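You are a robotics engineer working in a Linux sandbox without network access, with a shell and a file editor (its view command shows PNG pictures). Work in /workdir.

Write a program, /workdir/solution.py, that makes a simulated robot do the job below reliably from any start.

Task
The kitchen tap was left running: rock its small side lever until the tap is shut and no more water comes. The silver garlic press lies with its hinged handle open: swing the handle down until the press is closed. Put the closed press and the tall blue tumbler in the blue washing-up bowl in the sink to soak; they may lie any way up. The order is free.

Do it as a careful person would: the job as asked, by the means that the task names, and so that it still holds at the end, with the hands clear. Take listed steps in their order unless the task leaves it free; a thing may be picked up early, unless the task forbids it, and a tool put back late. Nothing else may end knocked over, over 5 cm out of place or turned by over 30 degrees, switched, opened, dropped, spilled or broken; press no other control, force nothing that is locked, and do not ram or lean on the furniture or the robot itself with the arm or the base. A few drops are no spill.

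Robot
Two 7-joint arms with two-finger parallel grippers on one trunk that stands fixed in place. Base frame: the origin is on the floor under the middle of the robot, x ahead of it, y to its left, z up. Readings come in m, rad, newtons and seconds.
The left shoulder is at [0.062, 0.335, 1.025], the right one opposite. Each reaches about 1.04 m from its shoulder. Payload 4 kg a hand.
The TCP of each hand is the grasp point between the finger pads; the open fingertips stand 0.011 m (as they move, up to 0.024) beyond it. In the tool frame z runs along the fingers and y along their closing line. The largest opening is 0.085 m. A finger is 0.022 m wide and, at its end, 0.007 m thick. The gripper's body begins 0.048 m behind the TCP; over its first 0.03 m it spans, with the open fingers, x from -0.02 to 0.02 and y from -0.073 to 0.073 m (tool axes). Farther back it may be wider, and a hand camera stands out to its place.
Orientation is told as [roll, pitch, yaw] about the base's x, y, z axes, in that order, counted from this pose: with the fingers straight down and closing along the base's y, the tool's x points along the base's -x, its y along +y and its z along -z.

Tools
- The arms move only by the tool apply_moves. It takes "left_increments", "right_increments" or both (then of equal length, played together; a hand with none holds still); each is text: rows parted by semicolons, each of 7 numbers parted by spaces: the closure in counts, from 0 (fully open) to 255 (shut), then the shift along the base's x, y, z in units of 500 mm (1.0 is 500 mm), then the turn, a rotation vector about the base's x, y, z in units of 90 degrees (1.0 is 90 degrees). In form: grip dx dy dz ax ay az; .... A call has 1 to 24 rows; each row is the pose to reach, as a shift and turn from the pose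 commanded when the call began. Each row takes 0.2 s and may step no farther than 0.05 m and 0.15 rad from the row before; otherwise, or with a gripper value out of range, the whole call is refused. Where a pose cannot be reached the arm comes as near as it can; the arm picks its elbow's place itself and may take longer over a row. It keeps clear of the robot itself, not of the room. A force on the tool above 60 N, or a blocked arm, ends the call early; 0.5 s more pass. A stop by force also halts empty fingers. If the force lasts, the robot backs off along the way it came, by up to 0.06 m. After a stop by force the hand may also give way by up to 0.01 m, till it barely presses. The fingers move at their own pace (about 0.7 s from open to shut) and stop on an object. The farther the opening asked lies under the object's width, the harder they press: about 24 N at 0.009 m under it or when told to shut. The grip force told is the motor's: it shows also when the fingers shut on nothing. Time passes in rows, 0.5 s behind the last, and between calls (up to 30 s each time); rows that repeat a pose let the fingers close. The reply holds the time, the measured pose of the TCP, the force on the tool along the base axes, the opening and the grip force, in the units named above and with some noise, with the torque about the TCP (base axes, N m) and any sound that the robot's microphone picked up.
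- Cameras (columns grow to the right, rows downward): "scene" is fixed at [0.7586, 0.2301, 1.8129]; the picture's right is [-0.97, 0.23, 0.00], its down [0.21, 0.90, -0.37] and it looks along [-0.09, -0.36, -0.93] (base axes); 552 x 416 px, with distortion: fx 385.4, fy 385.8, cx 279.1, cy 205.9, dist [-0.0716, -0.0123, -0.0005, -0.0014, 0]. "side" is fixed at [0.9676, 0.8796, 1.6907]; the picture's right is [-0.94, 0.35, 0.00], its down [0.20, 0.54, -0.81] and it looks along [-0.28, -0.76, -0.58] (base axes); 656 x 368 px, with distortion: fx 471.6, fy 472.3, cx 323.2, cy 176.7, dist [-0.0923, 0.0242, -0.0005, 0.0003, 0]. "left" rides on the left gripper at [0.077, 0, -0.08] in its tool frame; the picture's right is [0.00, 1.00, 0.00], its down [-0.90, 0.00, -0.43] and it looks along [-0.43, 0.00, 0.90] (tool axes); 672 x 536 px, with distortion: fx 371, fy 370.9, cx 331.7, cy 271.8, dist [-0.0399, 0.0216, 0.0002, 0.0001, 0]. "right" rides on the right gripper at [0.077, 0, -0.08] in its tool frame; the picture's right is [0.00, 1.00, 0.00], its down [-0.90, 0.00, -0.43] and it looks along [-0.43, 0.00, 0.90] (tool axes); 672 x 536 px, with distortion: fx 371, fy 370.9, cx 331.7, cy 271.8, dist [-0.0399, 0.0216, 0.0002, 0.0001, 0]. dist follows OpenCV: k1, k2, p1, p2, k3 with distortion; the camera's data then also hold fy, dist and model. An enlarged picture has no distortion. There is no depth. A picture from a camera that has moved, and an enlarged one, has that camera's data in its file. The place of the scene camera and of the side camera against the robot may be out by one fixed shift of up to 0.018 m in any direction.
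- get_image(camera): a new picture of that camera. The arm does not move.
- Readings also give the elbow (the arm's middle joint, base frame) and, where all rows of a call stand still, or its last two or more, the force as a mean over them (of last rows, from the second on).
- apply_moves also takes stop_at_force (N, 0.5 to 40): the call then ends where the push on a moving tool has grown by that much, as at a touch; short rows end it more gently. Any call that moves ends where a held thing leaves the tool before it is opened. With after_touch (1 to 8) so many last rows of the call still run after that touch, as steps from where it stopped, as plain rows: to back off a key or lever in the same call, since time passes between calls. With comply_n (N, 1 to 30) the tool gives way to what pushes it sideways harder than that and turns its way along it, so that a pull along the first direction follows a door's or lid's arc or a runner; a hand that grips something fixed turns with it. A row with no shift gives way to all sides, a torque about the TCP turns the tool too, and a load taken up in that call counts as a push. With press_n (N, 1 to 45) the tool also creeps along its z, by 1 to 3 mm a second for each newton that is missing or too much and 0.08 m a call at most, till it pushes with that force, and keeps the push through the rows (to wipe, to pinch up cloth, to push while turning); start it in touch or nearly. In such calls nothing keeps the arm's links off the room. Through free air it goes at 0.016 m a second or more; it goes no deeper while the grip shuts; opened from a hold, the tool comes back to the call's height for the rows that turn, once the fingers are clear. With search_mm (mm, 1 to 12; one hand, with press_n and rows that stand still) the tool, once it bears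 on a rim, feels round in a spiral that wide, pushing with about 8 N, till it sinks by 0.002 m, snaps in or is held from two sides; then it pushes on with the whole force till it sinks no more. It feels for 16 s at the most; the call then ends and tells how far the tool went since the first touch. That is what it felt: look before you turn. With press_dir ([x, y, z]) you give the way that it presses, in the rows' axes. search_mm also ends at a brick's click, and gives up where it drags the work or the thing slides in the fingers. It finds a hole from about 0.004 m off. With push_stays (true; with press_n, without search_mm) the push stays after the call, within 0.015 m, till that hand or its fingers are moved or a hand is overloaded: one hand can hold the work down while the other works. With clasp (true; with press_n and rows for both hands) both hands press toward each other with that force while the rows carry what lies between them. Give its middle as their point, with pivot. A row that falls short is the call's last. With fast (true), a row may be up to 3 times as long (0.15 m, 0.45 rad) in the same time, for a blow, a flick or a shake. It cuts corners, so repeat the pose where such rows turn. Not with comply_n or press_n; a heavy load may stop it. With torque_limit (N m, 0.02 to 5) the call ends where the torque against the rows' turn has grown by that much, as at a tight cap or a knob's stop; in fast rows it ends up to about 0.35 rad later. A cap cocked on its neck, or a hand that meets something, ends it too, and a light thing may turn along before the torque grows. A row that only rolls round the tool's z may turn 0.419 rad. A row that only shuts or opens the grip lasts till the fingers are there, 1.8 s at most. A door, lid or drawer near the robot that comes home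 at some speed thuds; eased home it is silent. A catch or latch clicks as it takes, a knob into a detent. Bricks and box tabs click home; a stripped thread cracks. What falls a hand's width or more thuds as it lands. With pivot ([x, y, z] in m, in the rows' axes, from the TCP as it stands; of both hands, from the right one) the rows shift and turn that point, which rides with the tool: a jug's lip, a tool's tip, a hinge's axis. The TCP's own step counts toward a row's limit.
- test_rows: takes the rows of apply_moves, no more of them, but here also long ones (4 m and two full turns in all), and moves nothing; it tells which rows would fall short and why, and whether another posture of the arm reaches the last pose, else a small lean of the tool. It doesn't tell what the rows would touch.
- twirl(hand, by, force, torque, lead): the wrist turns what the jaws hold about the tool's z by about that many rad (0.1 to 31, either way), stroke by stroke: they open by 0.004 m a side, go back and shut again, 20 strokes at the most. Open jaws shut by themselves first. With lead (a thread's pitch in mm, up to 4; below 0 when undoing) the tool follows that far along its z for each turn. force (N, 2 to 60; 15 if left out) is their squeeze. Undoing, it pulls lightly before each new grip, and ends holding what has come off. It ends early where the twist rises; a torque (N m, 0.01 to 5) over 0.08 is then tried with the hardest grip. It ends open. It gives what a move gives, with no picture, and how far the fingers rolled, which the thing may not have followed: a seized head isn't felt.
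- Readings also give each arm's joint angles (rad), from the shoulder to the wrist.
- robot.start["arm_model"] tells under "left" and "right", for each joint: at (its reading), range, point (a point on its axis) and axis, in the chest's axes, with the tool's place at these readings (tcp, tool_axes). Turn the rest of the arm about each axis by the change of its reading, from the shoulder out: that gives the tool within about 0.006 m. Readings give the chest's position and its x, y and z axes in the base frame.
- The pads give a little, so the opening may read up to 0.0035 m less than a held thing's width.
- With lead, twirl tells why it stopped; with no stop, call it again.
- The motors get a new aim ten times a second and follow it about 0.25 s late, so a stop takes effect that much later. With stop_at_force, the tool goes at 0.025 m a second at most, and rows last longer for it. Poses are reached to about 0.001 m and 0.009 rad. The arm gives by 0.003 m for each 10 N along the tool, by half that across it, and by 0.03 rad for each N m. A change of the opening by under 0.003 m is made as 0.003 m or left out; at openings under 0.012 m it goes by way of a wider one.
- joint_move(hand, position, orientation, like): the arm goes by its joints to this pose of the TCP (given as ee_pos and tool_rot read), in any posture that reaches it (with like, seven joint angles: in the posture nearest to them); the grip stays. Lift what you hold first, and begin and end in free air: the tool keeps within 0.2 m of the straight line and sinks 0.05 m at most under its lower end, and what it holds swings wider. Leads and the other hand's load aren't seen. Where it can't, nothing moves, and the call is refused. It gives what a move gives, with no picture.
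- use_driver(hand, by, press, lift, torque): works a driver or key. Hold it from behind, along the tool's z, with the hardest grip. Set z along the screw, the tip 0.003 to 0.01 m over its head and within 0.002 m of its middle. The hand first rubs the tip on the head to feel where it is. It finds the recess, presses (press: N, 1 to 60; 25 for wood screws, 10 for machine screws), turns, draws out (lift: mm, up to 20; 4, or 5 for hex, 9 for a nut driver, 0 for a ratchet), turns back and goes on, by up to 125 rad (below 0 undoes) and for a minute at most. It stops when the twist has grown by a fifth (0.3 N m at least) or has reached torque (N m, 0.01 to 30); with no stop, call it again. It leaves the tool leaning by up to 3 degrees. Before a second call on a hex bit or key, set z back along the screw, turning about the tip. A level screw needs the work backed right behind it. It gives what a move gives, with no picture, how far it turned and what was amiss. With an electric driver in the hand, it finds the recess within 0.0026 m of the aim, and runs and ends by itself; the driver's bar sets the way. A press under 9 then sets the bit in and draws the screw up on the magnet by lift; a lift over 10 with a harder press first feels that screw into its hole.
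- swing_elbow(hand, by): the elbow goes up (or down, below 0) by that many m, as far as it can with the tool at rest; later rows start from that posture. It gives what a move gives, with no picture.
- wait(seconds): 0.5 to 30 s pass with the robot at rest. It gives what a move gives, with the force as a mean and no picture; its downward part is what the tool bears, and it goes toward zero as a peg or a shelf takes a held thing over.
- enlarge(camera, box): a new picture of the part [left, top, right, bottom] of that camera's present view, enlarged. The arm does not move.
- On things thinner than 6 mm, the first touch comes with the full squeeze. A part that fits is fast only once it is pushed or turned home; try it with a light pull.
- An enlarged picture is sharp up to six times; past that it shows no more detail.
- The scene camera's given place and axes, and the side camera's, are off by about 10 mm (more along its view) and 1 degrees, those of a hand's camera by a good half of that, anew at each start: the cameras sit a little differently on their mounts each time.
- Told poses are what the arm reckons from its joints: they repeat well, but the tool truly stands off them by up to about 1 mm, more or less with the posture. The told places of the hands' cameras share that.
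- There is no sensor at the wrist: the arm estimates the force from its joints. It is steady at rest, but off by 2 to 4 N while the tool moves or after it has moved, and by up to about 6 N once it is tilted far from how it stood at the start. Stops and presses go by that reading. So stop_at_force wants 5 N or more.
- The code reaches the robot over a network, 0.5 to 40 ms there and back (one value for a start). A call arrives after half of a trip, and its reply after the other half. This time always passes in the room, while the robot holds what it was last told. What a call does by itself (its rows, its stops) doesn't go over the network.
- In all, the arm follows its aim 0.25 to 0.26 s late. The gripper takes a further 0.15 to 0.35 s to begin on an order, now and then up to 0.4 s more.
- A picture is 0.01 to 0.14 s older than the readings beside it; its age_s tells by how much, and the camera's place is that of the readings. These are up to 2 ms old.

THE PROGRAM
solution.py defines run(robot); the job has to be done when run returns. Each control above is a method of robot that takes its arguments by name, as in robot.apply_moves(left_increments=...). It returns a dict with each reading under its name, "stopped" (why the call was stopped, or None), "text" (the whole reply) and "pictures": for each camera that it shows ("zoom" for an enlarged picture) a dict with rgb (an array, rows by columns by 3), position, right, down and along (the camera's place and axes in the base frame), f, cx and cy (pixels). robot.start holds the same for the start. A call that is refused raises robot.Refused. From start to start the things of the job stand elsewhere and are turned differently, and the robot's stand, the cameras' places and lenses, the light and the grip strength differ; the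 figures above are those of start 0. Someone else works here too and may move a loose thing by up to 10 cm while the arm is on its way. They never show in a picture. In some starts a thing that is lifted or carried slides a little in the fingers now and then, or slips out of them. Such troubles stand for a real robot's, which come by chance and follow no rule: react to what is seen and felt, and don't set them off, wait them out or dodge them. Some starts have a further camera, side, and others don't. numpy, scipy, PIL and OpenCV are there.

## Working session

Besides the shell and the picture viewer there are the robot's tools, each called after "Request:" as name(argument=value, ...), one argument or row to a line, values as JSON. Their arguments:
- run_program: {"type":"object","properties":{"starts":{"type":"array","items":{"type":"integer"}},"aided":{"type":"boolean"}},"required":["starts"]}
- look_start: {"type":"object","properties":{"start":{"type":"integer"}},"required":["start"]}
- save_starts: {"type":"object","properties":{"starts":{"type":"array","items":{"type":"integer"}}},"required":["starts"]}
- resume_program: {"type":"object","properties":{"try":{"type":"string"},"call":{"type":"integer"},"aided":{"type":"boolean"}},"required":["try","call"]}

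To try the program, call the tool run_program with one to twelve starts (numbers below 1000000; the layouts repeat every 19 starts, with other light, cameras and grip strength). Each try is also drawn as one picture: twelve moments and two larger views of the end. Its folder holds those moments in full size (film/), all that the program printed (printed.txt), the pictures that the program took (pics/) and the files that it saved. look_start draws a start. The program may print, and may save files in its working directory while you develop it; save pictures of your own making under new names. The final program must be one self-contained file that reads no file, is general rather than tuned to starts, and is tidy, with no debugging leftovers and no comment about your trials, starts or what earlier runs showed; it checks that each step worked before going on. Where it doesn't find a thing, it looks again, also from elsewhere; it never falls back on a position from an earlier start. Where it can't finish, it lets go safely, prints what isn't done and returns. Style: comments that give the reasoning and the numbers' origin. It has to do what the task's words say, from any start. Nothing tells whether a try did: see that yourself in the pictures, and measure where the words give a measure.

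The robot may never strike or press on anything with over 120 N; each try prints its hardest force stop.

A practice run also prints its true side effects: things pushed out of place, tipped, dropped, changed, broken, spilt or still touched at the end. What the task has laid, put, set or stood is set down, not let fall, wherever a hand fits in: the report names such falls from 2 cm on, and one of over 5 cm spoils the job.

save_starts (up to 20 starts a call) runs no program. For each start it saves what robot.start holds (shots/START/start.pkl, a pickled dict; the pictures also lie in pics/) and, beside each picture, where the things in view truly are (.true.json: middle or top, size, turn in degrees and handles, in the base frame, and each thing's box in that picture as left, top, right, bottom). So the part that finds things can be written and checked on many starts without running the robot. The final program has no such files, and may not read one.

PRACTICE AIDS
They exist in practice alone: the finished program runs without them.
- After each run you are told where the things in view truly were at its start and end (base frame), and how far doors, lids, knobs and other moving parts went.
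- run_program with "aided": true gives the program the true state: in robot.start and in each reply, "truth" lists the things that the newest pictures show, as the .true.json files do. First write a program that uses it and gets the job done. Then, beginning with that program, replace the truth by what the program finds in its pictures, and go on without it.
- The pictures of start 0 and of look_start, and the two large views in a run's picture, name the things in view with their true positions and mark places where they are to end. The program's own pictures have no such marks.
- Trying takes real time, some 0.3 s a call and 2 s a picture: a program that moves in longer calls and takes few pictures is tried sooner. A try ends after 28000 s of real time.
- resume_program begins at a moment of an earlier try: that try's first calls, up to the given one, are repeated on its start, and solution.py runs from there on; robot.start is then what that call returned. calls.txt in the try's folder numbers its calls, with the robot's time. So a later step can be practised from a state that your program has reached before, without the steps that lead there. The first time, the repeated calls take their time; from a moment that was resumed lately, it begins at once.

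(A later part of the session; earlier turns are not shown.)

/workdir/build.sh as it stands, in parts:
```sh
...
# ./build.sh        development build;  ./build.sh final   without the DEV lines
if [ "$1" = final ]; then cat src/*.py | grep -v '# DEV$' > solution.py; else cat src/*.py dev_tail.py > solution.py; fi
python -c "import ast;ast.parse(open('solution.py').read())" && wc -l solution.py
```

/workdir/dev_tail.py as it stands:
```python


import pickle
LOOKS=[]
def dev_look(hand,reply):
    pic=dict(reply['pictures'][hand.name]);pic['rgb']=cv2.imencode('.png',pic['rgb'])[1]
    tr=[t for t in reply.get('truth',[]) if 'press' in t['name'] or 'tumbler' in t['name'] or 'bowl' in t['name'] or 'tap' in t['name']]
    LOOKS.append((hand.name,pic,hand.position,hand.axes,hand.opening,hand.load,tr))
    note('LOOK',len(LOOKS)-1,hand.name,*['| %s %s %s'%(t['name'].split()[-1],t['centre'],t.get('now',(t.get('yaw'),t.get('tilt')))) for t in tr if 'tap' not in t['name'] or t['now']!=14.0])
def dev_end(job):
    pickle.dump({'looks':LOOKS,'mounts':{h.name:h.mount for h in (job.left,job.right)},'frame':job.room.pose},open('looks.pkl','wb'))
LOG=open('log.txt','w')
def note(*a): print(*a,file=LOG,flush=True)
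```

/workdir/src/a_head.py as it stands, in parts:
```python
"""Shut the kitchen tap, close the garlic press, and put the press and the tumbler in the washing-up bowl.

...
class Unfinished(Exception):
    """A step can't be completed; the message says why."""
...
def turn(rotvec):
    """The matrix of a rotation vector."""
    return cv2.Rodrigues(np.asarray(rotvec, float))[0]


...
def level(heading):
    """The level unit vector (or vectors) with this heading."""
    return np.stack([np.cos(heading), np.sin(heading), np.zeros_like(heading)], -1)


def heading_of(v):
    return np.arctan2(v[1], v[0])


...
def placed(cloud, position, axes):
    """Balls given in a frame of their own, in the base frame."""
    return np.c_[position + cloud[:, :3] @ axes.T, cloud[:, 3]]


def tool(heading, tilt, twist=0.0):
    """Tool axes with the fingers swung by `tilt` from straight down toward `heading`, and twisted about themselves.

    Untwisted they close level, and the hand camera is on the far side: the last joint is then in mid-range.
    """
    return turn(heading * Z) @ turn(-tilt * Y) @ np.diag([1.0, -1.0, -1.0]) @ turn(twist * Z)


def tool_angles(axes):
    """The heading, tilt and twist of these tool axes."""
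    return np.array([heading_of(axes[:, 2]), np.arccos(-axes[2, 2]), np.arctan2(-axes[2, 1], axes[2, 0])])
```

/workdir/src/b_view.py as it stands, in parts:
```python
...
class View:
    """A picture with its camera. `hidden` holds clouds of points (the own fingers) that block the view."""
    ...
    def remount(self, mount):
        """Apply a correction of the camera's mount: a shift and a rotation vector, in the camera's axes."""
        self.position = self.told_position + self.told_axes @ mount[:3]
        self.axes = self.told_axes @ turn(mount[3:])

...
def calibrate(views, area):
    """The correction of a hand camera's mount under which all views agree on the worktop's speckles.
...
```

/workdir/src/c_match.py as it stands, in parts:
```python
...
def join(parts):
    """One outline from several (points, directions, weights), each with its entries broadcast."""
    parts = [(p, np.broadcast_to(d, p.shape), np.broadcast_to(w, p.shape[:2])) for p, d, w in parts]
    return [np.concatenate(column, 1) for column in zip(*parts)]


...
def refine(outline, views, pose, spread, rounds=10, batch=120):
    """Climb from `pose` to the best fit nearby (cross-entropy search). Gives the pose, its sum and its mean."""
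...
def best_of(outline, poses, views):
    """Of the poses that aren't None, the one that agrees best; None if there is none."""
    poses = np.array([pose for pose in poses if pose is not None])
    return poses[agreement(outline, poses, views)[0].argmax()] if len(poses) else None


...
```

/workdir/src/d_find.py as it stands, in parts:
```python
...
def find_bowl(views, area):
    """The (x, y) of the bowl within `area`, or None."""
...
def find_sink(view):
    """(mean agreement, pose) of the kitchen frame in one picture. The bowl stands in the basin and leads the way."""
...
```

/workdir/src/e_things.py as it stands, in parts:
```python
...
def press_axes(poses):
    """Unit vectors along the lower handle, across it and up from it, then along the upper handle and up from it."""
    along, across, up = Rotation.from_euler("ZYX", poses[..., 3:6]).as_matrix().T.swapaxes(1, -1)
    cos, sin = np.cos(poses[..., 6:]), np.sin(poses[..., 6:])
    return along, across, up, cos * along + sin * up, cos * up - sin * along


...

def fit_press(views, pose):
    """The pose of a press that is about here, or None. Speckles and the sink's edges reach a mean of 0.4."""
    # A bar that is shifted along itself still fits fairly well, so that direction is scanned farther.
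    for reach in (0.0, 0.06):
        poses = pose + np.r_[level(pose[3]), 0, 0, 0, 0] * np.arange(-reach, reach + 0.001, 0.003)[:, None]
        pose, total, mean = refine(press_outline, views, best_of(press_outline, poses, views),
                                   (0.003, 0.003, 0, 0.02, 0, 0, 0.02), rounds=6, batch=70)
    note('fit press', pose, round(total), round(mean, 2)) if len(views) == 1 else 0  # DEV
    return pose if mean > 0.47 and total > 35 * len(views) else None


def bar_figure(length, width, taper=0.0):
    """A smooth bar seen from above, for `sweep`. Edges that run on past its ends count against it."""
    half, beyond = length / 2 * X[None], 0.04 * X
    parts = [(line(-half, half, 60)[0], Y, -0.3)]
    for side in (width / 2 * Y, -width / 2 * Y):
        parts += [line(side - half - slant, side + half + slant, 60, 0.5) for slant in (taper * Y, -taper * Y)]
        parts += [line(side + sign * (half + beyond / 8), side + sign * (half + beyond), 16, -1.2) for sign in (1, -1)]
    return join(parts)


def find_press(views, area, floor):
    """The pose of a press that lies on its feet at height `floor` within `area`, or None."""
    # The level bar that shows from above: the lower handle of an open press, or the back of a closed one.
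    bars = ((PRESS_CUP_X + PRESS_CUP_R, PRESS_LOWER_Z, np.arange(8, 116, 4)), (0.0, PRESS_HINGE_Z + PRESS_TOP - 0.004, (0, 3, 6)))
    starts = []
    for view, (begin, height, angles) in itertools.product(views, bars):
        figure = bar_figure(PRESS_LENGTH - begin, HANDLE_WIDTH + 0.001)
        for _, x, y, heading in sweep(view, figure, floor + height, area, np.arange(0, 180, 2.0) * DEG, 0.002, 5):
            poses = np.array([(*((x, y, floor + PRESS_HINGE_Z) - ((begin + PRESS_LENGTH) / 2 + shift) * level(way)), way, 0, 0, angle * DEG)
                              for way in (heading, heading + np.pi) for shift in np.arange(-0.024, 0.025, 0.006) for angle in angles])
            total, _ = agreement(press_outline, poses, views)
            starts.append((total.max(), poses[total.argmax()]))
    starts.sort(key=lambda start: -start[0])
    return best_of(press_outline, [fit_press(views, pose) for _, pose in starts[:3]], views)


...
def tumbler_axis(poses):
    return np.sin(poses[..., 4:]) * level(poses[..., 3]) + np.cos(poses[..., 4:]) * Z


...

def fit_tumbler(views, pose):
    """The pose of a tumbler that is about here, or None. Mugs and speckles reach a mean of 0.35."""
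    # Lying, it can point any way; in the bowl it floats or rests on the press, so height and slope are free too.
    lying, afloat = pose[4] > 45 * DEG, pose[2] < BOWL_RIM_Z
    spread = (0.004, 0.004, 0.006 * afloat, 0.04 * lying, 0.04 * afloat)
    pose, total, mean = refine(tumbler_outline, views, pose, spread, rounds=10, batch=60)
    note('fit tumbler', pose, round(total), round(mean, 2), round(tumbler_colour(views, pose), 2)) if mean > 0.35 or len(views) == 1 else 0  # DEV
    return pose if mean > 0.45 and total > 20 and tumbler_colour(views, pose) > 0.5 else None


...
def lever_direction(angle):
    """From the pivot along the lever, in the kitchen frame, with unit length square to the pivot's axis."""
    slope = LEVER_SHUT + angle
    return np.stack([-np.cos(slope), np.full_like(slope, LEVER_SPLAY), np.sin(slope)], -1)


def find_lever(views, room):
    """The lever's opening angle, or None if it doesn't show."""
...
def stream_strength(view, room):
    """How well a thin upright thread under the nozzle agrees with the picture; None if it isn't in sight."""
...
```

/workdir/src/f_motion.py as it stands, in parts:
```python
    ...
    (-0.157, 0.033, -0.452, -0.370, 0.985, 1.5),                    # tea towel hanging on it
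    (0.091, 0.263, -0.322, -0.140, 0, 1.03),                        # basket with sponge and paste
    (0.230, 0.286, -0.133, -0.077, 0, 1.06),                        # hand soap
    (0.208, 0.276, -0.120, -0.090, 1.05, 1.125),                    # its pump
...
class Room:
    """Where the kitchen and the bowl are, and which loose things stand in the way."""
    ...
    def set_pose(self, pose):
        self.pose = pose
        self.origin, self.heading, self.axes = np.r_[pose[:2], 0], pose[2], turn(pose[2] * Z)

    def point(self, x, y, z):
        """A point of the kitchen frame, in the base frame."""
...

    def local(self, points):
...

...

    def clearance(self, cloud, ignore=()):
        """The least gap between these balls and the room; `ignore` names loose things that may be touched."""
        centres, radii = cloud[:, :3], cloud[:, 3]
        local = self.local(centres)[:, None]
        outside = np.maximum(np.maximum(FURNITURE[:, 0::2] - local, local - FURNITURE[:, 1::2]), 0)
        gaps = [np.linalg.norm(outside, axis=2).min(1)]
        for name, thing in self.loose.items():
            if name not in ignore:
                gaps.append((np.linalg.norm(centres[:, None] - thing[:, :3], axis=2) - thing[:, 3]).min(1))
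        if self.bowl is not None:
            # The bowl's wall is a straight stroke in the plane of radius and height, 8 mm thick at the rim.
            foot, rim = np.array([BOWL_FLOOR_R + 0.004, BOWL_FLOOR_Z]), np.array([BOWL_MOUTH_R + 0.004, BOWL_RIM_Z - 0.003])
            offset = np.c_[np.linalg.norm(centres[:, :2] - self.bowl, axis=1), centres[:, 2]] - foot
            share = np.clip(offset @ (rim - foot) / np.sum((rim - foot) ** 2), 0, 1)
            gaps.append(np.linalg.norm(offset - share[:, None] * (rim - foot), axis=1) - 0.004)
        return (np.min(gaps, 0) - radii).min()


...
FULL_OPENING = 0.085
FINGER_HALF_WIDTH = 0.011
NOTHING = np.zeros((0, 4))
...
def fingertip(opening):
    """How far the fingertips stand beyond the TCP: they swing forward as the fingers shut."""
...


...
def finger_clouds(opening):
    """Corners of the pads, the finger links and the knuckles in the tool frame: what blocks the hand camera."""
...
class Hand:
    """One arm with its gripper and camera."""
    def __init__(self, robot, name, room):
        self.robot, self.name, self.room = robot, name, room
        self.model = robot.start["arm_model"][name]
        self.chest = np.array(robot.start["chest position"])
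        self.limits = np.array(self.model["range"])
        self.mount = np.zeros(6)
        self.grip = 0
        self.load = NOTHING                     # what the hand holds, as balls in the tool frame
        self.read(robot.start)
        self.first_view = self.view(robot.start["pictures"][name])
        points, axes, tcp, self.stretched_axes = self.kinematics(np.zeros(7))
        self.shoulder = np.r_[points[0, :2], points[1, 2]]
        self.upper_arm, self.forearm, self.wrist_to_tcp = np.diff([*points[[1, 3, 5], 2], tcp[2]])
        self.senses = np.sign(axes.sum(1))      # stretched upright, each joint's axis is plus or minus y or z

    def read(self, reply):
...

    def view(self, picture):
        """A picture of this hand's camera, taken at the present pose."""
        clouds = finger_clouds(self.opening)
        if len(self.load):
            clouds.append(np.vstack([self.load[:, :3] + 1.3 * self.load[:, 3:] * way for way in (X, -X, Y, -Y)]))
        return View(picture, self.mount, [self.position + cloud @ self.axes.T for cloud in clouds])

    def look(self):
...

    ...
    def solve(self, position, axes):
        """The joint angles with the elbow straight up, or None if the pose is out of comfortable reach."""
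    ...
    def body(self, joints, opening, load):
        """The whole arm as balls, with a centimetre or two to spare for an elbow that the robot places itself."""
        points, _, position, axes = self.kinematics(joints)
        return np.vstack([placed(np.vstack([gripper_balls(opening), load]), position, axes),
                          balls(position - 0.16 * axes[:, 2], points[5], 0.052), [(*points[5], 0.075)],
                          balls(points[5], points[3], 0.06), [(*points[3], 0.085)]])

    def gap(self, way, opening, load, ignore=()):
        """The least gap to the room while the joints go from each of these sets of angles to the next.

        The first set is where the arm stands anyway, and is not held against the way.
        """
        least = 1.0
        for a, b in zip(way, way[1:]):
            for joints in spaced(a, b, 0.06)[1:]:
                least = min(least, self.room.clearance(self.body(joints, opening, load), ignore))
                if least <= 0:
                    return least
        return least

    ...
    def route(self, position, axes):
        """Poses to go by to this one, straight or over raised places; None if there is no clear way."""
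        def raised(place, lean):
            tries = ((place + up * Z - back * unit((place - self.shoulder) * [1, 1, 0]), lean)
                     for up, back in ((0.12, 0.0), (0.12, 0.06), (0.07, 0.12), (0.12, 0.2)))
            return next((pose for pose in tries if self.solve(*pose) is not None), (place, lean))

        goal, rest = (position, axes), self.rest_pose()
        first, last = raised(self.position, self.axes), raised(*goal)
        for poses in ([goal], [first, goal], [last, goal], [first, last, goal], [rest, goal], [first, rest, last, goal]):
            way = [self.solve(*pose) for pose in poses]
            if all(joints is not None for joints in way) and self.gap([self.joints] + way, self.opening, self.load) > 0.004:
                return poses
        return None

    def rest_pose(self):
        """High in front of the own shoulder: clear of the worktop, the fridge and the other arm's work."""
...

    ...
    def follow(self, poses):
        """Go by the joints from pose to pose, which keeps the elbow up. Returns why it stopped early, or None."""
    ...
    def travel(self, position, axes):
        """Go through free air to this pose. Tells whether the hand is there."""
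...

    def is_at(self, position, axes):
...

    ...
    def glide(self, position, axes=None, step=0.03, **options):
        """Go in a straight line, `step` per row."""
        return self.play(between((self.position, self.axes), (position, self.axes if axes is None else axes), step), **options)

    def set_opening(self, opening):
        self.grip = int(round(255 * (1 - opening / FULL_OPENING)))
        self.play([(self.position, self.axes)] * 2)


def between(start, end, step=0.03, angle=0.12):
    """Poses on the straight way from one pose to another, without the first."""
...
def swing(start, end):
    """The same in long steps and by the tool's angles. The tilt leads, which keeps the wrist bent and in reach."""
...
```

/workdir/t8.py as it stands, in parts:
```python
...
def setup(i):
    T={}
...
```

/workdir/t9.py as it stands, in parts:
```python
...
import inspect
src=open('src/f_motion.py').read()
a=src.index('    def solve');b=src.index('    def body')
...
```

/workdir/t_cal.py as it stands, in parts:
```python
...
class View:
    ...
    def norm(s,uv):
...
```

View /workdir/view/s.png

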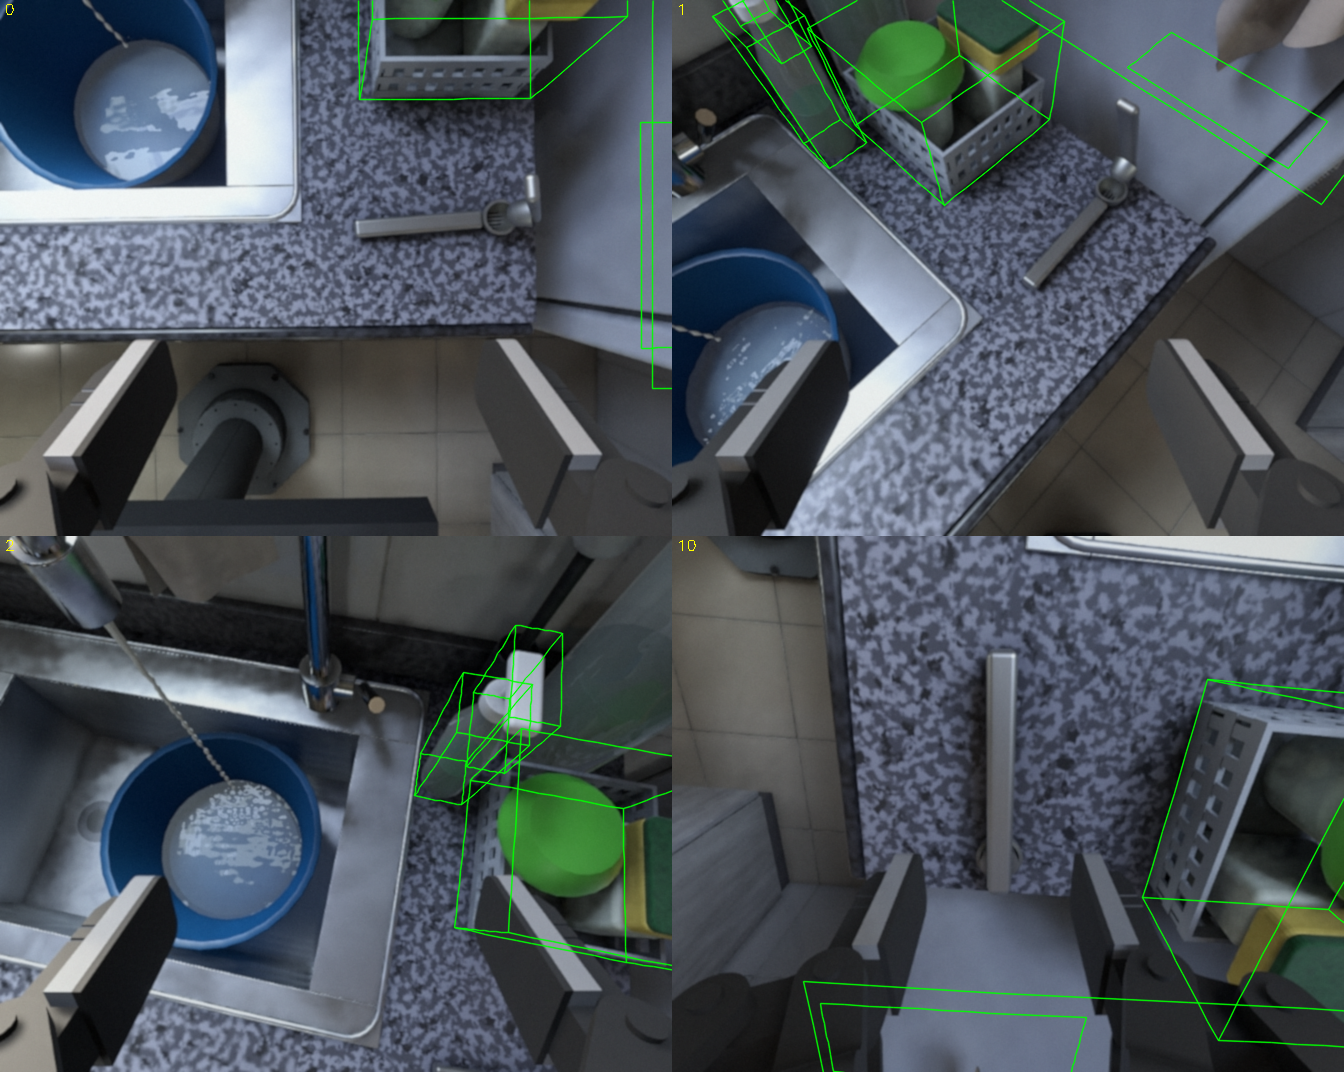

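```bash
cd /workdir && python - <<'EOF'
s=open('src/f_motion.py').read()
s=s.replace("""    (0.091, 0.263, -0.322, -0.140, 0, 1.03),                        # basket with sponge and paste
""","""    (0.091, 0.263, -0.322, -0.140, 0, 0.975),                       # basket
    (0.112, 0.245, -0.322, -0.143, 0, 1.03),                        # sponge and paste in it
""")
s=s.replace("""        clouds = finger_clouds(self.opening)
        if len(self.load):
            clouds.append(np.vstack([self.load[:, :3] + 1.3 * self.load[:, 3:] * way for way in (X, -X, Y, -Y)]))
        return View(picture, self.mount, [self.position + cloud @ self.axes.T for cloud in clouds])
""","""        return View(picture, self.mount, [self.position + cloud @ self.axes.T for cloud in finger_clouds(self.opening)])
""")
s=s.replace("""        self.load = NOTHING                     # what the hand holds, as balls in the tool frame
""","")
s=s.replace("self.gap([self.joints] + way, self.opening, self.load) > 0.004","self.gap([self.joints] + way, self.opening) > 0.004")
s=s.replace("def gap(self, way, opening, load, ignore=()):","def gap(self, way, opening, load=NOTHING, ignore=()):")
s=s.replace('''        """The whole arm as balls, with a centimetre or two to spare for an elbow that the robot places itself."""''','''        """The arm and its load as balls, with a centimetre or two to spare for an elbow that the robot places itself."""''')
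s=s.replace('''    def view(self, picture):
''','''    @property
    def pose(self):
        return self.position, self.axes

    def view(self, picture):
''')
s=s.replace("between((self.position, self.axes), (position,","between(self.pose, (position,").replace("self.play([(self.position, self.axes)] * 2)","self.play([self.pose] * 2)").replace("raised(self.position, self.axes)","raised(*self.pose)")
open('src/f_motion.py','w').write(s)

s=open('src/e_things.py').read()
a=s.index("def fit_press");b=s.index("def bar_figure")
s=s[:a]+'''def press_moved(pose, spin, shift):
    """The poses after turning the press about the origin by each of `spin` and then shifting it."""
    angles = (spin * Rotation.from_euler("ZYX", pose[3:6])).as_euler("ZYX")
    return np.c_[spin.apply(pose[:3]) + shift, angles, np.full(len(shift), pose[6])]


def fit_press(views, pose, least=0.35):
    """The pose of a press that is about here, or None. The mean agreement is 0.45 to 0.9; speckles reach 0.2."""
    # A bar that is shifted along itself still fits fairly well, so that direction is scanned farther.
    for reach in (0.0, 0.06):
        poses = pose + np.r_[level(pose[3]), 0, 0, 0, 0] * np.arange(-reach, reach + 0.001, 0.003)[:, None]
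        pose, total, mean = refine(press_outline, views, best_of(press_outline, poses, views),
                                   (0.003, 0.003, 0, 0.02, 0, 0, 0.02), rounds=6, batch=70)
    note('fit press', pose, round(total), round(mean, 2)) if mean > 0.4 or len(views) == 1 else 0  # DEV
    return pose if mean > least and total > 50 * least * len(views) else None


'''+s[b:]
s=s.replace("[fit_press(views, pose) for _, pose in starts[:3]]","[fit_press(views, pose, 0.5) for _, pose in starts[:3]]")
s=s.replace('''def fit_tumbler(views, pose):''','''def tumbler_moved(pose, spin, shift):
    axis = spin.apply(tumbler_axis(pose))
    return np.c_[spin.apply(pose[:3]) + shift, heading_of(axis.T), np.arccos(np.clip(axis[:, 2], -1, 1))]


def fit_tumbler(views, pose):''')
open('src/e_things.py','w').write(s)
s=open('dev_tail.py').read()
s=s.replace("hand.opening,hand.load,tr","hand.opening,[],tr")
a=s.index("    note('LOOK'");b=s.index("def dev_end")
s=s[:a]+'''    out=[]
    for t in tr:
        k=t['name'].split()[-1];v=(t['centre'],t.get('now'),t.get('yaw'),t.get('tilt'))
        if LAST.get(k)!=v:
            LAST[k]=v;out.append('| %s %s'%(k,t['now']) if 'now' in t else '| %s %s %s %s'%(k,t['centre'],t.get('yaw'),t.get('tilt')))
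    note('LOOK',len(LOOKS)-1,hand.name[0],*out)
LAST={}
'''+s[b:]
open('dev_tail.py','w').write(s)
EOF
cat > src/g_job.py <<'EOF'
# ---------------------------------------------------------------------------------------------------------
# The two loose things
# ---------------------------------------------------------------------------------------------------------
# Places to look from: the TCP in the kitchen frame, then the tool's heading and tilt in degrees. They are
# above the tumbler and the open press. Within a list they differ in direction, which the calibration needs.
RIGHT_STATIONS = [(-0.13, -0.12, 1.20, 0, 25), (-0.13, -0.04, 1.17, -45, 48), (0.06, -0.02, 1.22, 12, 42),
                  (-0.20, -0.16, 1.20, 25, 48), (-0.10, 0.02, 1.20, 10, 20)]
LEFT_STATIONS = [(-0.17, 0.50, 1.26, 0, 25), (-0.13, 0.33, 1.25, 35, 40), (-0.13, 0.55, 1.25, -45, 45),
                 (-0.16, 0.25, 1.26, -25, 35), (-0.16, 0.68, 1.26, 10, 30)]
TAP_STATIONS = [(0.15, -0.01, 1.11, 5, 46), (0.13, 0.02, 1.09, 10, 52), (0.10, -0.02, 1.17, 12, 44)]
BOWL_STATIONS = {"right": [(0.08, 0.12, 1.05, 20, 38), (0.04, 0.05, 1.12, 35, 42)],
                 "left": [(0.07, 0.20, 1.06, -20, 40), (0.04, 0.28, 1.14, -35, 44)]}
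WATCH_STATIONS = [(-0.11, -0.07, 1.16, 62, 70), (-0.11, -0.03, 1.18, 55, 62)]     # see the tumbler's whole way

# `goal` gives the tool's pose for a pose of the thing; the hand comes in against the direction `back`
# and looks at each of the distances `stages`.
Approach = namedtuple("Approach", "goal back stages")


class Thing:
    """What the press and the tumbler share: a hand to handle it, and a pose that is kept as last seen."""

    def __init__(self, hand, watchers):
        self.hand, self.watchers, self.room = hand, watchers, hand.room
        self.pose = None
        self.held = None                        # its pose in the tool frame, while the hand holds it

    def note(self, pose):
        self.pose = pose
        self.room.loose[self.name] = self.balls(pose)

    def is_in_bowl(self):
        if self.pose is None:
            return False
        middle = self.middle(self.pose)
        return middle[2] < BOWL_RIM_Z and np.linalg.norm(middle[:2] - self.room.bowl) < BOWL_FLOOR_R

    def in_tool(self, pose, position, axes):
        return self.moved(pose, Rotation.from_matrix(axes.T[None]), -position[None] @ axes)[0]

    def slipped(self, slips):
        """Its poses after each of these slips in the fingers: a shift and a rotation vector in the tool frame."""
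        position, axes = self.hand.pose
        spin = Rotation.from_matrix(axes) * Rotation.from_rotvec(slips[:, 3:])
        return self.moved(self.held, spin, position + slips[:, :3] @ axes.T)

    def fit_held(self, views):
        """Its pose in the tool frame as the views show it, or None.

        Between two flat pads it can only turn about their closing line and slide square to that. Its long
        sides tell the turn and the slide across; then its ends tell the slide along.
        """
        def outline(slips, eye):
            return self.outline(self.slipped(slips), eye)

        along = np.r_[self.axis(self.held), 0, 0, 0]
        across, pivot = np.r_[np.cross(along[:3], Y), 0, 0, 0], np.r_[0, 0, 0, Y]
        slip = best_of(outline, [shift * across + angle * pivot for shift in np.arange(-0.03, 0.0301, 0.002)
                                 for angle in np.arange(-0.6, 0.601, 0.04)], views)
        for _ in range(2):
            slip = best_of(outline, slip + np.arange(-0.05, 0.0501, 0.0005)[:, None] * along, views)
            slip, total, mean = refine(outline, views, slip, (0.002, 0.001, 0.002, 0.01, 0.02, 0.01), rounds=8, batch=60)
        note('held', slip[:3] * 1000, slip[3:] / DEG, round(total), round(mean, 2))  # DEV
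        return self.in_tool(self.slipped(slip[None])[0], *self.hand.pose) if mean > 0.45 else None

    def distance(self, pose, other):
        """How far any part of it lies apart in two poses."""
        return np.linalg.norm((self.balls(pose) - self.balls(other))[:, :3], axis=1).max()


class Press(Thing):
    name, stations, worktop = "garlic press", RIGHT_STATIONS, (WORKTOP[0], 0.12, WORKTOP[2], 0.25)
    width, opening = HANDLE_WIDTH, 0.045
    play = 0.008                                # after a longer slide the pads are off the lower handle
    leans = (0,)                                # it is set down on its feet
    bowl_floor = BOWL_FLOOR_Z
    outline, fit, find, balls, moved = map(staticmethod, (press_outline, fit_press, find_press, press_balls, press_moved))

    def axis(self, pose):
        return press_axes(pose)[0]

    def middle(self, pose):
        return pose[:3] + 0.084 * self.axis(pose)

    def is_closed(self):
        return self.pose[6] < 4 * DEG           # the fit is good to about 2 degrees

    def approaches(self):
        """From above, astride both handles near the centre of mass. The bowl is best reached with a tilted tool."""
        def goal(pose, way, tilt, reach):
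            lowest = fingertip(self.width) * np.cos(tilt) + FINGER_HALF_WIDTH * np.sin(tilt)
            # The fingertips stay 4 mm above what the press lies on.
            return pose[:3] + reach * level(pose[3]) + (0.004 - PRESS_HINGE_Z + lowest) * Z, tool(pose[3] + way, tilt)

        ways = sorted((0, np.pi), key=lambda way: -np.cos(self.pose[3] + way - self.room.heading))
        for reach, tilt, way in itertools.product((0.075, 0.062, 0.095), np.array([25, 18, 32, 10, 3]) * DEG, ways):
            yield Approach(partial(goal, way=way, tilt=tilt, reach=reach), Z, (0.11, 0.04, 0.0))


class Tumbler(Thing):
    name, stations, worktop = "tumbler", LEFT_STATIONS, (WORKTOP[0], 0.02, -0.05, 0.85)
    width, opening = 2 * TUMBLER_MIDDLE_R, FULL_OPENING
    play = 0.045                                # it can be held anywhere along its middle part
    leans = (27, 33, 20, 0, -20, -27)           # it is round, so the tool may lean sideways when laying it down
    bowl_floor = BOWL_FLOOR_Z + 0.025           # it floats, or rests on the press
    outline, fit, find, balls, moved, axis = map(staticmethod, (
        tumbler_outline, fit_tumbler, find_tumbler, tumbler_balls, tumbler_moved, tumbler_axis))

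    def middle(self, pose):
        return pose[:3]

    def approaches(self):
        """By its middle and square to its axis, so that it can be laid down: upright, it tips over in the water."""
        def goal(pose, heading, tilt):
            return pose[:3], tool(heading, tilt)

        for heading in self.room.heading + np.array([-67, -75, -60, -52, -83, -45, -37, -90, -30]) * DEG:
            yield Approach(partial(goal, heading=heading, tilt=82 * DEG), -tool(heading, 82 * DEG)[:, 2], (0.12, 0.06, 0.0))


# ---------------------------------------------------------------------------------------------------------
# The job
# ---------------------------------------------------------------------------------------------------------
TOUCH = 7                                       # the arm's force reading wanders by up to 4 N while it moves
ATTEMPTS = 8


class Job:
    def __init__(self, robot):
        self.robot = robot
        self.room = Room(np.zeros(3))
        self.left, self.right = Hand(robot, "left", self.room), Hand(robot, "right", self.room)
        # The left camera is too close to a held tumbler to see its ends, so the right one watches it too.
        self.press, self.tumbler = Press(self.right, [self.right]), Tumbler(self.left, [self.left, self.right])

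    # -- Looking -------------------------------------------------------------------------------------------
    def visit(self, hand, station):
        x, y, z, heading, tilt = station
        return hand.travel(self.room.point(x, y, z), tool(self.room.heading + heading * DEG, tilt * DEG))

    def look_round(self, hand, stations):
        """A view from each of these stations that the hand can reach."""
        return (hand.look() for station in stations if self.visit(hand, station))

    def locate_kitchen(self):
        """The kitchen frame to a few centimetres, which is enough to move about above everything."""
        fixed = [name for name in ("scene", "side") if name in self.robot.start["pictures"]]
        fits = [find_sink(View(self.robot.start["pictures"][name])) for name in fixed]
        for hand in (self.right, self.left, None):
            mean, pose = max(fits, key=lambda fit: fit[0])
            if mean > 0.64:                     # a frame that has slipped by the plate's width reaches 0.63
                self.room.set_pose(pose)
                return
            if hand is None:
                raise Unfinished("the sink was not found")
            hand.glide(hand.position + 0.05 * Z, turn(-25 * DEG * Y) @ hand.axes)
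            fits = [find_sink(View(self.robot.get_image(camera=name)["pictures"][name])) for name in fixed]
            fits.append(find_sink(hand.look()))

    def calibrate_hand(self, hand, stations, area):
        """Find the mount of this hand's camera. Returns the views that were taken for it."""
        views = []
        for view in self.look_round(hand, stations):
            views.append(view)
            mount = calibrate([hand.first_view] + views, self.room.area(area)) if len(views) >= 3 else None
            if mount is not None:
                hand.mount = mount
                for taken in views:
                    taken.remount(mount)
                return views
        raise Unfinished(f"the {hand.name} hand's camera could not be calibrated")

    def survey(self):
        self.locate_kitchen()
        views = self.calibrate_hand(self.right, RIGHT_STATIONS, (WORKTOP[0], 0.15, WORKTOP[2], 0.3))
        starts = [pose for _, pose in map(find_sink, views) if pose is not None] + [self.room.pose]
        pose, _, mean = max((refine(sink_outline, views, start, (0.004, 0.004, 0.008)) for start in starts), key=lambda fit: fit[1])
        note('frame', self.room.pose, pose, round(mean, 2))  # DEV
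        if mean < 0.6:
            raise Unfinished("the sink's edges were not found from close by")
        self.room.set_pose(pose)
        self.see_bowl(views)
        return views

    def see_bowl(self, views):
        """Note where the bowl is, if these views show it."""
        bowl = find_bowl(views, self.room.area((BASIN[1] / 2 - 0.03, BASIN[1] / 2 + 0.03, 0.11, BASIN[3] - 0.11)))
        note('bowl', bowl)  # DEV
        if bowl is not None:
            self.room.bowl = bowl
        return bowl is not None

    def search(self, thing, views=(), bowl_first=False):
        """Look from one station after the other, until two views in a row show the thing."""
        hand = thing.hand
        stations = [thing.stations, BOWL_STATIONS[hand.name]][::-1 if bowl_first else 1]
        views, more = list(views), self.look_round(hand, sum(stations, []) + stations[0][:2])
        while True:
            if len(views) > 1:
                self.see_bowl(views)
                (x, y), reach = self.room.bowl, 0.05
                places = [(self.room.area(thing.worktop), WORKTOP_Z), ((x - reach, x + reach, y - reach, y + reach), thing.bowl_floor)]
                for area, floor in places[::-1 if bowl_first else 1]:
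                    pose = thing.find(views, area, floor)
                    # The basin's edge can pass for a handle, but nothing lies in mid-air.
                    if pose is not None and self.room.over_basin(thing.middle(pose)) == (floor < SINK_Z - 0.01):
                        note('FOUND', thing.name, pose)  # DEV
                        return thing.note(pose)
            view = next(more, None)
            if view is None:
                raise Unfinished(f"the {thing.name} was not found")
            views = views[-1:] + [view]

    def confirm(self, thing, pose):
        """Look whether the thing is about here. If not, search for it."""
        view = thing.hand.look()
        seen = thing.fit([view], pose)
        if seen is None:
            self.search(thing, [view], bowl_first=self.room.over_basin(thing.middle(pose)))
        else:
            thing.note(seen)

    def home_in(self, thing, approach):
        """Come in by stages and follow the thing by what the camera shows at each.

        Tells whether the hand now stands at the last stage, with the thing where it was just seen.
        """
        hand = thing.hand

        def aim(stage):
            position, axes = approach.goal(thing.pose)
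            return position + stage * approach.back, axes

        if not hand.travel(*aim(approach.stages[0])):
            return False
        for stage in approach.stages:
            if not hand.is_at(*aim(stage)):
                hand.glide(*aim(stage), stop_at_force=TOUCH)
            # A touch in the last few millimetres is only the sink's plate, which stands proud of the worktop.
            pose = thing.fit([hand.look()], thing.pose) if hand.is_at(*aim(stage)) else None
            if pose is None:
                return False
            shift = thing.distance(pose, thing.pose)
            thing.note(pose)
            if shift > 0.02:                    # more than one view errs by: it has been moved
                return False
            if not hand.is_at(*aim(stage)) and hand.glide(*aim(stage), stop_at_force=TOUCH):
                return False
        return True

    # -- The tap -------------------------------------------------------------------------------------------
    def shut_tap(self):
        """Press the lever down with the shut fingertips. A grip would drag it up again as the arm gives way."""
        hand, room = self.right, self.room
        axes = tool(room.heading + 5 * DEG, 48 * DEG)           # passes between the tap's column and the soap

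        def on_lever(angle):
            # The fingertips' far edge rests on the rod, three quarters of the way out.
            along = lever_direction(angle)
            contact = TAP_PIVOT + 0.06 * along + LEVER_RADIUS * np.array([along[2], 0, -along[0]])
            return room.point(*contact) + axes @ (FINGER_HALF_WIDTH, 0, -fingertip(0.0)), axes

        hand.set_opening(0.0)
        for view in self.look_round(hand, TAP_STATIONS[:1] + TAP_STATIONS * 2):
            angle, stream = find_lever([view], room), stream_strength(view, room)
            note('stream', stream)  # DEV
            if angle is None or stream is None:
                continue
            if angle < 4 * DEG and stream < 0.35:               # running water gives 0.6 or more
                return
            # From 10 degrees short of the lever to 12 past its stop, where the force ends the stroke.
            stroke = [on_lever(a) for a in np.arange(angle + 10 * DEG, -12 * DEG, -2 * DEG)]
            start, station = stroke[0][0], hand.pose
            if not (hand.glide(start - 0.04 * axes[:, 2], axes) or hand.glide(start, stop_at_force=10)):
                hand.play(stroke[1:], stop_at_force=10)
                hand.glide(start, step=0.015)
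            hand.glide(start - 0.04 * axes[:, 2], step=0.02)
            hand.glide(*station)
        raise Unfinished("the water does not stop")

    # -- Closing the press ---------------------------------------------------------------------------------
    def closing_stroke(self):
        """A function that gives the tool's poses for swinging the handle shut, with the tool as it has most room."""
        def on_handle(pose, angle, way, tilt):
            """The tool's pose with the edge of the fingertips on the handle's back."""
            along, _, _, upper, back = press_axes(np.r_[pose[:6], angle])
            axes = turn(-tilt * np.cross(Z, along)) @ tool(pose[3] + way, 0.0)
            # A steep handle is pushed near its end, or the end would meet the gripper's body.
            contact = pose[:3] + np.interp(angle, (65 * DEG, 85 * DEG), (0.125, 0.16)) * upper + PRESS_TOP * back
            return contact - axes @ ((along @ axes).round() * (FINGER_HALF_WIDTH, 0.007, 0) + fingertip(0.0) * Z), axes

        def stroke(pose, way, tilt):
            # From 12 degrees short of the handle to 3 past shut, where the force ends the stroke.
            return [on_handle(pose, angle, way, tilt) for angle in np.linspace(pose[6] + 12 * DEG, -3 * DEG, 24)]

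        for ways in ((0, 180), (90, -90)):
            strokes = [partial(stroke, way=way * DEG, tilt=tilt * DEG) for tilt in (0, 15, -10, 28, -18) for way in ways]
            gaps = []
            for option in strokes:
                poses = option(self.press.pose)
                poses = poses[::-4] + [(poses[0][0] + 0.07 * Z, poses[0][1])]
                gaps.append(min(self.right.clearance(poses, 0.0, ignore=[self.press.name]), 0.02))
            note('close gaps', np.array(gaps))  # DEV
            if max(gaps) > 0.004:
                return strokes[np.argmax(gaps)]
        raise Unfinished("there is no room to reach the press's handle")

    def close_press(self):
        """Swing the handle down with the shut fingertips, then look how far that has come."""
        hand, press, stroke = self.right, self.press, self.closing_stroke()
        hand.set_opening(0.0)
        expected = press.pose
        if self.home_in(press, Approach(lambda pose: stroke(pose)[0], Z, (0.07, 0.0))):
            hand.play(stroke(press.pose), stop_at_force=TOUCH + 2)
            hand.glide(hand.position + 0.02 * Z, step=0.01)
            hand.set_opening(press.opening)
            expected = np.r_[press.pose[:6], 0]
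        self.withdraw(hand, Z)
        self.confirm(press, expected)

    # -- Bringing a thing to the bowl ----------------------------------------------------------------------
    def withdraw(self, hand, back):
        """Draw the hand back the way it came in, then up out of the sink."""
        hand.glide(hand.position + 0.08 * back, step=0.015)
        if hand.position[2] < SINK_Z + 0.06:
            hand.glide(np.r_[hand.position[:2], SINK_Z + 0.06])

    def bowl_poses(self, thing, held):
        """Poses of the tool that lay the thing in the middle of the bowl: level and easy to reach first."""
        along, middle, load = thing.axis(held), thing.middle(held), thing.balls(held)
        tilt = np.arctan(along[2] / along[0])
        outward = heading_of(self.room.bowl - thing.hand.shoulder[:2])
        # Sloping by 20 degrees, it still comes to rest with its middle only 3 cm above where it will lie.
        for slope in np.array([0, 7, -7, 14, -14, 20, -20]) * DEG:
            options = [turn(lean * DEG * level(heading)) @ tool(heading, tilt + slope)
                       for heading in outward + np.arange(0, 360, 15) * DEG for lean in thing.leans]
            options.sort(key=lambda axes: np.linalg.norm(axes[:, 2] - tool(outward, 28 * DEG)[:, 2]))
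            for axes in options[:4 * len(thing.leans)]:
                cloud = placed(load, np.zeros(3), axes)
                yield np.r_[self.room.bowl - (axes @ middle)[:2], thing.bowl_floor - (cloud[:, 2] - cloud[:, 3]).min()], axes

    def plan_carry(self, thing, held, start):
        """A clear way from the tool's pose `start` to above the bowl, and the pose in the bowl; or None."""
        hand, room, load = thing.hand, self.room, thing.balls(held)
        ignore = [other.name for other in (self.press, self.tumbler) if other is thing or other.is_in_bowl()]
        # The bowl is at the end of the arm's reach, so the way down into it slants outward.
        entry = Z - 0.2 * level(heading_of(room.bowl - hand.shoulder[:2]))
        targets = list(itertools.islice((
            (position, axes) for position, axes in self.bowl_poses(thing, held)
            if hand.clearance([(position + up * entry, axes) for up in (0.12, 0.06, 0.01)], thing.opening, load, ignore) > 0.005), 4))
        cloud = placed(load, *start)
        # Carried low, a thing that slips has not far to fall; higher only where something is in the way.
        for lift, (position, axes) in itertools.product((0.018, 0.05, 0.14, 0.23), targets):
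            z = start[0][2] + SINK_Z + lift - (cloud[:, 2] - cloud[:, 3]).min()
            first, over, last = np.r_[start[0][:2], z], position + (z - position[2]) * entry, (position + 0.12 * entry, axes)
            # Best is to cross the basin's edge in front of the bowl, where there is no gap to fall into.
            here, there = room.local(first)[1], room.local(over)[1]
            fronts = [room.point(-0.075, np.clip(here, there - near, there + near), z) for near in (0.05, 0.15)]
            # It keeps its way up until it is over the bowl, and only swings round meanwhile.
            spin = heading_of(axes[:, 2]) - heading_of(start[1][:, 2])
            swung = [turn(share * spin * Z) @ start[1] for share in (1.0, 0.3, 0.0)]
            routes = [[(first, start[1]), (front, early), (over, lean)] for front in fronts for lean in swung for early in (lean, start[1])]
            direct = [[(first, start[1]), (over, lean)] for lean in swung]
            for stops in [[start]] * int(np.linalg.norm((start[0] - over)[:2]) < 0.04) + direct if room.over_basin(first, 0.04) else routes + direct:
                way = stops[:1] + [pose for a, b in zip(stops, stops[1:] + [last]) for pose in swing(a, b)]
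                if hand.clearance(way, thing.width, load, ignore) > 0.007:
                    return way, (position, axes)
        return None

    def choose_approach(self, thing):
        """The first of the thing's approaches that is clear and leaves a way on to the bowl."""
        for approach in thing.approaches():
            position, axes = approach.goal(thing.pose)
            way_in = [(position + max(stage, 0.004) * approach.back, axes) for stage in approach.stages[:1] + approach.stages]
            if (thing.hand.clearance(way_in, thing.opening, ignore=[thing.name]) > 0.003
                    and self.plan_carry(thing, thing.in_tool(thing.pose, position, axes), (position, axes))):
                return approach
        raise Unfinished(f"there is no clear way to take the {thing.name} to the bowl")

    def watch(self, thing):
        """Look at the held thing and note its place in the fingers. Tells whether it has slid there."""
        views = [hand.look() for hand in thing.watchers]
        held = thing.fit_held(views)
        slid = held is not None and thing.distance(held, thing.held) > 0.005
        if slid:
            note('SLID', round(thing.distance(held, thing.held), 4))  # DEV
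            thing.held = held
        return slid

    def carry(self, thing):
        """Carry the held thing into the bowl and down until it touches, unless the grip is lost or spoilt first."""
        hand, room = thing.hand, self.room
        self.watch(thing)
        gripped = thing.held
        for attempt in range(ATTEMPTS):
            spoilt = thing.distance(thing.held, gripped) > thing.play or abs(hand.opening - thing.width) > 0.006
            if hand.opening < 0.004 or spoilt and not room.over_basin(hand.position, 0.02):
                return
            plan = self.plan_carry(thing, thing.held, hand.pose)
            if plan is None:
                return
            way, (position, axes) = plan
            for pose in way:
                # Over the worktop a thing that has slid would catch on the sink, so the force is watched.
                # Tipping the tool takes the wrist close to straight, where only a move by the joints is safe.
                tipping = pose[1][2] @ hand.axes[2] < np.cos(3 * DEG)
                stopped = hand.follow([pose]) if tipping else hand.glide(*pose, stop_at_force=TOUCH)
                if self.watch(thing) or stopped:
                    break
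            else:
                bowl = room.bowl
                self.see_bowl([thing.watchers[-1].look()])
                if np.linalg.norm(room.bowl - bowl) > 0.008:
                    continue
                hand.glide(position - 0.015 * Z, step=0.01, stop_at_force=TOUCH)
                note('set down', hand.position - position)  # DEV
                # A touch far above the floor is the bowl's wall, not a place to let go.
                if hand.position[2] < position[2] + 0.025 or hand.opening < 0.004 or attempt > ATTEMPTS // 2:
                    return
                hand.glide(*way[-1], step=0.015)
                self.watch(thing)

    def let_go(self, thing):
        """Open the hand, but not before what it holds rests on something. Returns where the thing should be."""
        hand, pose = thing.hand, thing.slipped(np.zeros((1, 6)))[0]
        cloud = thing.balls(pose)
        floor = thing.bowl_floor if self.room.over_basin(thing.middle(pose)) else WORKTOP_Z
        height = (cloud[:, 2] - cloud[:, 3]).min() - floor
        if hand.opening > 0.004 and height > (0.025 if floor < WORKTOP_Z else 0.002):
            hand.glide(hand.position - (height + 0.005) * Z, step=0.01, stop_at_force=TOUCH)
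        pose, thing.held = thing.slipped(np.zeros((1, 6)))[0], None
        hand.set_opening(thing.opening)
        return pose, floor

    def bring(self, thing):
        """One attempt to take the thing and lay it in the bowl. It ends with the thing's pose seen anew."""
        hand, approach = thing.hand, self.choose_approach(thing)
        if any(other is not hand for other in thing.watchers):
            any(self.visit(self.right, station) for station in WATCH_STATIONS)
        hand.set_opening(thing.opening)
        back, expected = approach.back, thing.pose
        if self.home_in(thing, approach):
            hand.set_opening(0.0)
            thing.held = thing.in_tool(thing.pose, *hand.pose)
            if abs(hand.opening - thing.width) < 0.005:
                self.carry(thing)
            expected = thing.settled(*self.let_go(thing))
            back = -hand.axes[:, 2] if self.room.over_basin(hand.position) or back[2] < 0.9 else Z
        self.room.loose.pop(thing.name)
        self.withdraw(hand, back)
        self.confirm(thing, expected)

    def put_in_bowl(self, thing):
        for _ in range(ATTEMPTS):
            if thing is self.press and not thing.is_closed():
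                self.close_press()
            elif thing.is_in_bowl():
                return
            else:
                self.bring(thing)
        raise Unfinished(f"the {thing.name} could not be brought into the bowl")


def run(robot):
    job = Job(robot)
    try:
        views = job.survey()
        job.shut_tap()
        job.search(job.press, views)
        job.right.travel(*job.right.rest_pose())
        job.search(job.tumbler, job.calibrate_hand(job.left, LEFT_STATIONS, (WORKTOP[0], 0.0, -0.1, 0.9)))
        job.left.travel(*job.left.rest_pose())
        job.put_in_bowl(job.press)
        job.put_in_bowl(job.tumbler)
        job.left.travel(*job.left.rest_pose())
        job.right.travel(*job.right.rest_pose())
    except Unfinished as reason:
        print("Not done:", reason)
    dev_end(job)  # DEV
EOF
python - <<'EOF'
s=open('/workdir/src/g_job.py').read()
s=s.replace('''    def is_closed(self):
''','''    def settled(self, pose, floor):
        """The pose in which it should come to rest when let go like this."""
        return np.r_[pose[:2], floor + PRESS_HINGE_Z, pose[3], 0, 0, 0]

    def is_closed(self):
''')
s=s.replace('''        return pose[:3]

    def approaches''','''        return pose[:3]

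    def settled(self, pose, floor):
        if pose[4] < 45 * DEG:
            return np.r_[pose[:2], floor + TUMBLER_HEIGHT / 2, 0, 0]
        return np.r_[pose[:2], max(pose[2], floor + TUMBLER_MIDDLE_R), pose[3], 88.3 * DEG]

    def approaches''')
open('/workdir/src/g_job.py','w').write(s)
s=open('/workdir/src/f_motion.py').read()
s=s.replace('''    def clearance(self, cloud, ignore=()):
''','''    def over_basin(self, point, margin=0.0):
        x, y, _ = self.local(point)
        return bool(BASIN[0] - margin < x < BASIN[1] + margin and BASIN[2] - margin < y < BASIN[3] + margin)

    def clearance(self, cloud, ignore=()):
''',1)
open('/workdir/src/f_motion.py','w').write(s)
EOF
cat > t7.py <<'EOF'
from t8 import *
def trial(job,b):
    o=[]
    try:
        job.press.note(np.r_[job.press.pose[:6],60*DEG]);st=job.closing_stroke();o.append('cl %.0f/%.0f'%(st.keywords['way']/DEG,st.keywords['tilt']/DEG))
    except Unfinished: o.append('CLOSEFAIL')
    job.press.note(np.r_[job.press.pose[:6],0])
    for th in (job.press,job.tumbler):
        t=time.time();hand=th.hand
        try:
            ap=job.choose_approach(th);g=ap.goal(th.pose);held=th.in_tool(th.pose,*g);way,tg=job.plan_carry(th,held,g)
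            o.append('%s %s lift %.3f n %d tgt %s %.1fs'%(th.name[:3],[round(v/DEG) if k!='reach' else v for k,v in ap.goal.keywords.items()],way[0][0][2]-g[0][2],len(way),(tool_angles(tg[1])/DEG).round(),time.time()-t))
        except Unfinished: o.append(th.name+' FAIL %.1f'%(time.time()-t))
        if th is job.press: th.note(np.r_[b-.084*level(.4)[:2],.759,.4,0,0,0])
    return o
if __name__=='__main__':
  for i in map(int,sys.argv[1:]):
    job,T=setup(i)
    w=[]
    for x,y,z,h,t in WATCH_STATIONS:
        job.right.position,job.right.axes=job.right.rest_pose();job.right.joints=job.right.solve(*job.right.pose)
        w.append(len(job.right.route(job.room.point(x,y,z),tool(h*DEG,t*DEG)) or []))
    print(i,w,' | '.join(trial(job,job.room.bowl)))
EOF
python t7.py $(seq 0 18) | cut -c1-190
```

```text
0 [1, 1] cl 0/0 | gar [180, 25, 0.075] lift 0.021 n 7 tgt [29. 25. -0.] 0.1s | tum [-67, 82] lift 0.021 n 9 tgt [ -22.   28. -105.] 0.2s
1 [1, 1] cl 0/0 | gar [0, 25, 0.075] lift 0.021 n 7 tgt [15. 25. -0.] 0.1s | tum [-67, 82] lift 0.021 n 11 tgt [ -35.   28. -105.] 0.2s
2 [1, 1] cl 0/-10 | gar [180, 25, 0.075] lift 0.021 n 10 tgt [22. 25. -0.] 0.1s | tum [-67, 82] lift 0.021 n 11 tgt [ -29.   28. -105.] 0.2s
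3 [1, 1] cl 0/0 | gar [0, 25, 0.075] lift 0.021 n 7 tgt [25. 25. -0.] 0.1s | tum [-52, 82] lift 0.021 n 12 tgt [ -31.   21. -111.] 0.2s
4 [1, 1] cl 0/0 | gar [0, 25, 0.075] lift 0.021 n 8 tgt [29. 25. -0.] 0.1s | tum [-67, 82] lift 0.021 n 9 tgt [ -22.   28. -105.] 0.2s
5 [1, 1] cl 180/-18 | gar [180, 25, 0.075] lift 0.021 n 8 tgt [29. 25. -0.] 0.1s | tum [-67, 82] lift 0.021 n 9 tgt [ -22.   28. -105.] 0.2s
6 [1, 1] cl 0/-10 | gar [180, 25, 0.075] lift 0.021 n 9 tgt [22. 25. -0.] 0.1s | tum [-67, 82] lift 0.021 n 12 tgt [ -29.   28. -105.] 0.2s
7 [1, 1] cl 0/0 | gar [180, 25, 0.075] lift 0.021 n 7 tgt [22. 25. -0.] 0.1s | tum [-60, 82] lift 0.021 n 12 tgt [ -29.   28. -105.] 0.2s
8 [1, 1] cl 0/0 | gar [0, 25, 0.075] lift 0.021 n 7 tgt [29. 25. -0.] 0.1s | tum [-67, 82] lift 0.021 n 9 tgt [ -22.   28. -105.] 0.2s
9 [1, 1] cl 0/0 | gar [180, 25, 0.075] lift 0.021 n 8 tgt [29. 25. -0.] 0.1s | tum [-52, 82] lift 0.021 n 12 tgt [ -27.   21. -111.] 0.2s
10 [1, 1] cl 0/0 | gar [0, 25, 0.075] lift 0.021 n 6 tgt [29. 25. -0.] 0.1s | tum [-67, 82] lift 0.021 n 11 tgt [ -22.   28. -105.] 0.2s
11 [1, 1] cl 180/0 | gar [0, 25, 0.075] lift 0.021 n 9 tgt [29. 25. -0.] 0.1s | tum [-60, 82] lift 0.021 n 12 tgt [ -22.   28. -105.] 0.2s
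12 [1, 1] CLOSEFAIL | gar [0, 18, 0.075] lift 0.021 n 11 tgt [25. 18. -0.] 0.1s | tum [-67, 82] lift 0.021 n 9 tgt [ -26.   28. -105.] 0.1s
13 [1, 1] cl 180/0 | gar [0, 25, 0.075] lift 0.021 n 8 tgt [29. 25. -0.] 0.1s | tum [-60, 82] lift 0.021 n 11 tgt [ -22.   28. -105.] 0.2s
14 [1, 1] cl 0/0 | gar [0, 25, 0.075] lift 0.021 n 8 tgt [29. 25. -0.] 0.1s | tum [-60, 82] lift 0.021 n 11 tgt [ -22.   28. -105.] 0.2s
15 [1, 1] cl 0/0 | gar [180, 25, 0.075] lift 0.021 n 7 tgt [22. 25. -0.] 0.1s | tum [-67, 82] lift 0.021 n 12 tgt [ -29.   28. -105.] 0.2s
16 [1, 1] cl 0/0 | gar [0, 25, 0.075] lift 0.021 n 6 tgt [29. 25. -0.] 0.1s | tum [-67, 82] lift 0.021 n 11 tgt [ -22.   28. -105.] 0.2s
17 [1, 1] cl 180/0 | gar [0, 25, 0.075] lift 0.021 n 9 tgt [29. 25. -0.] 0.1s | tum [-67, 82] lift 0.021 n 11 tgt [ -22.   28. -105.] 0.2s
18 [1, 1] CLOSEFAIL | gar [0, 25, 0.075] lift 0.021 n 9 tgt [22. 25. -0.] 0.1s | tum [-67, 82] lift 0.021 n 9 tgt [ -29.   28. -105.] 0.2s
```

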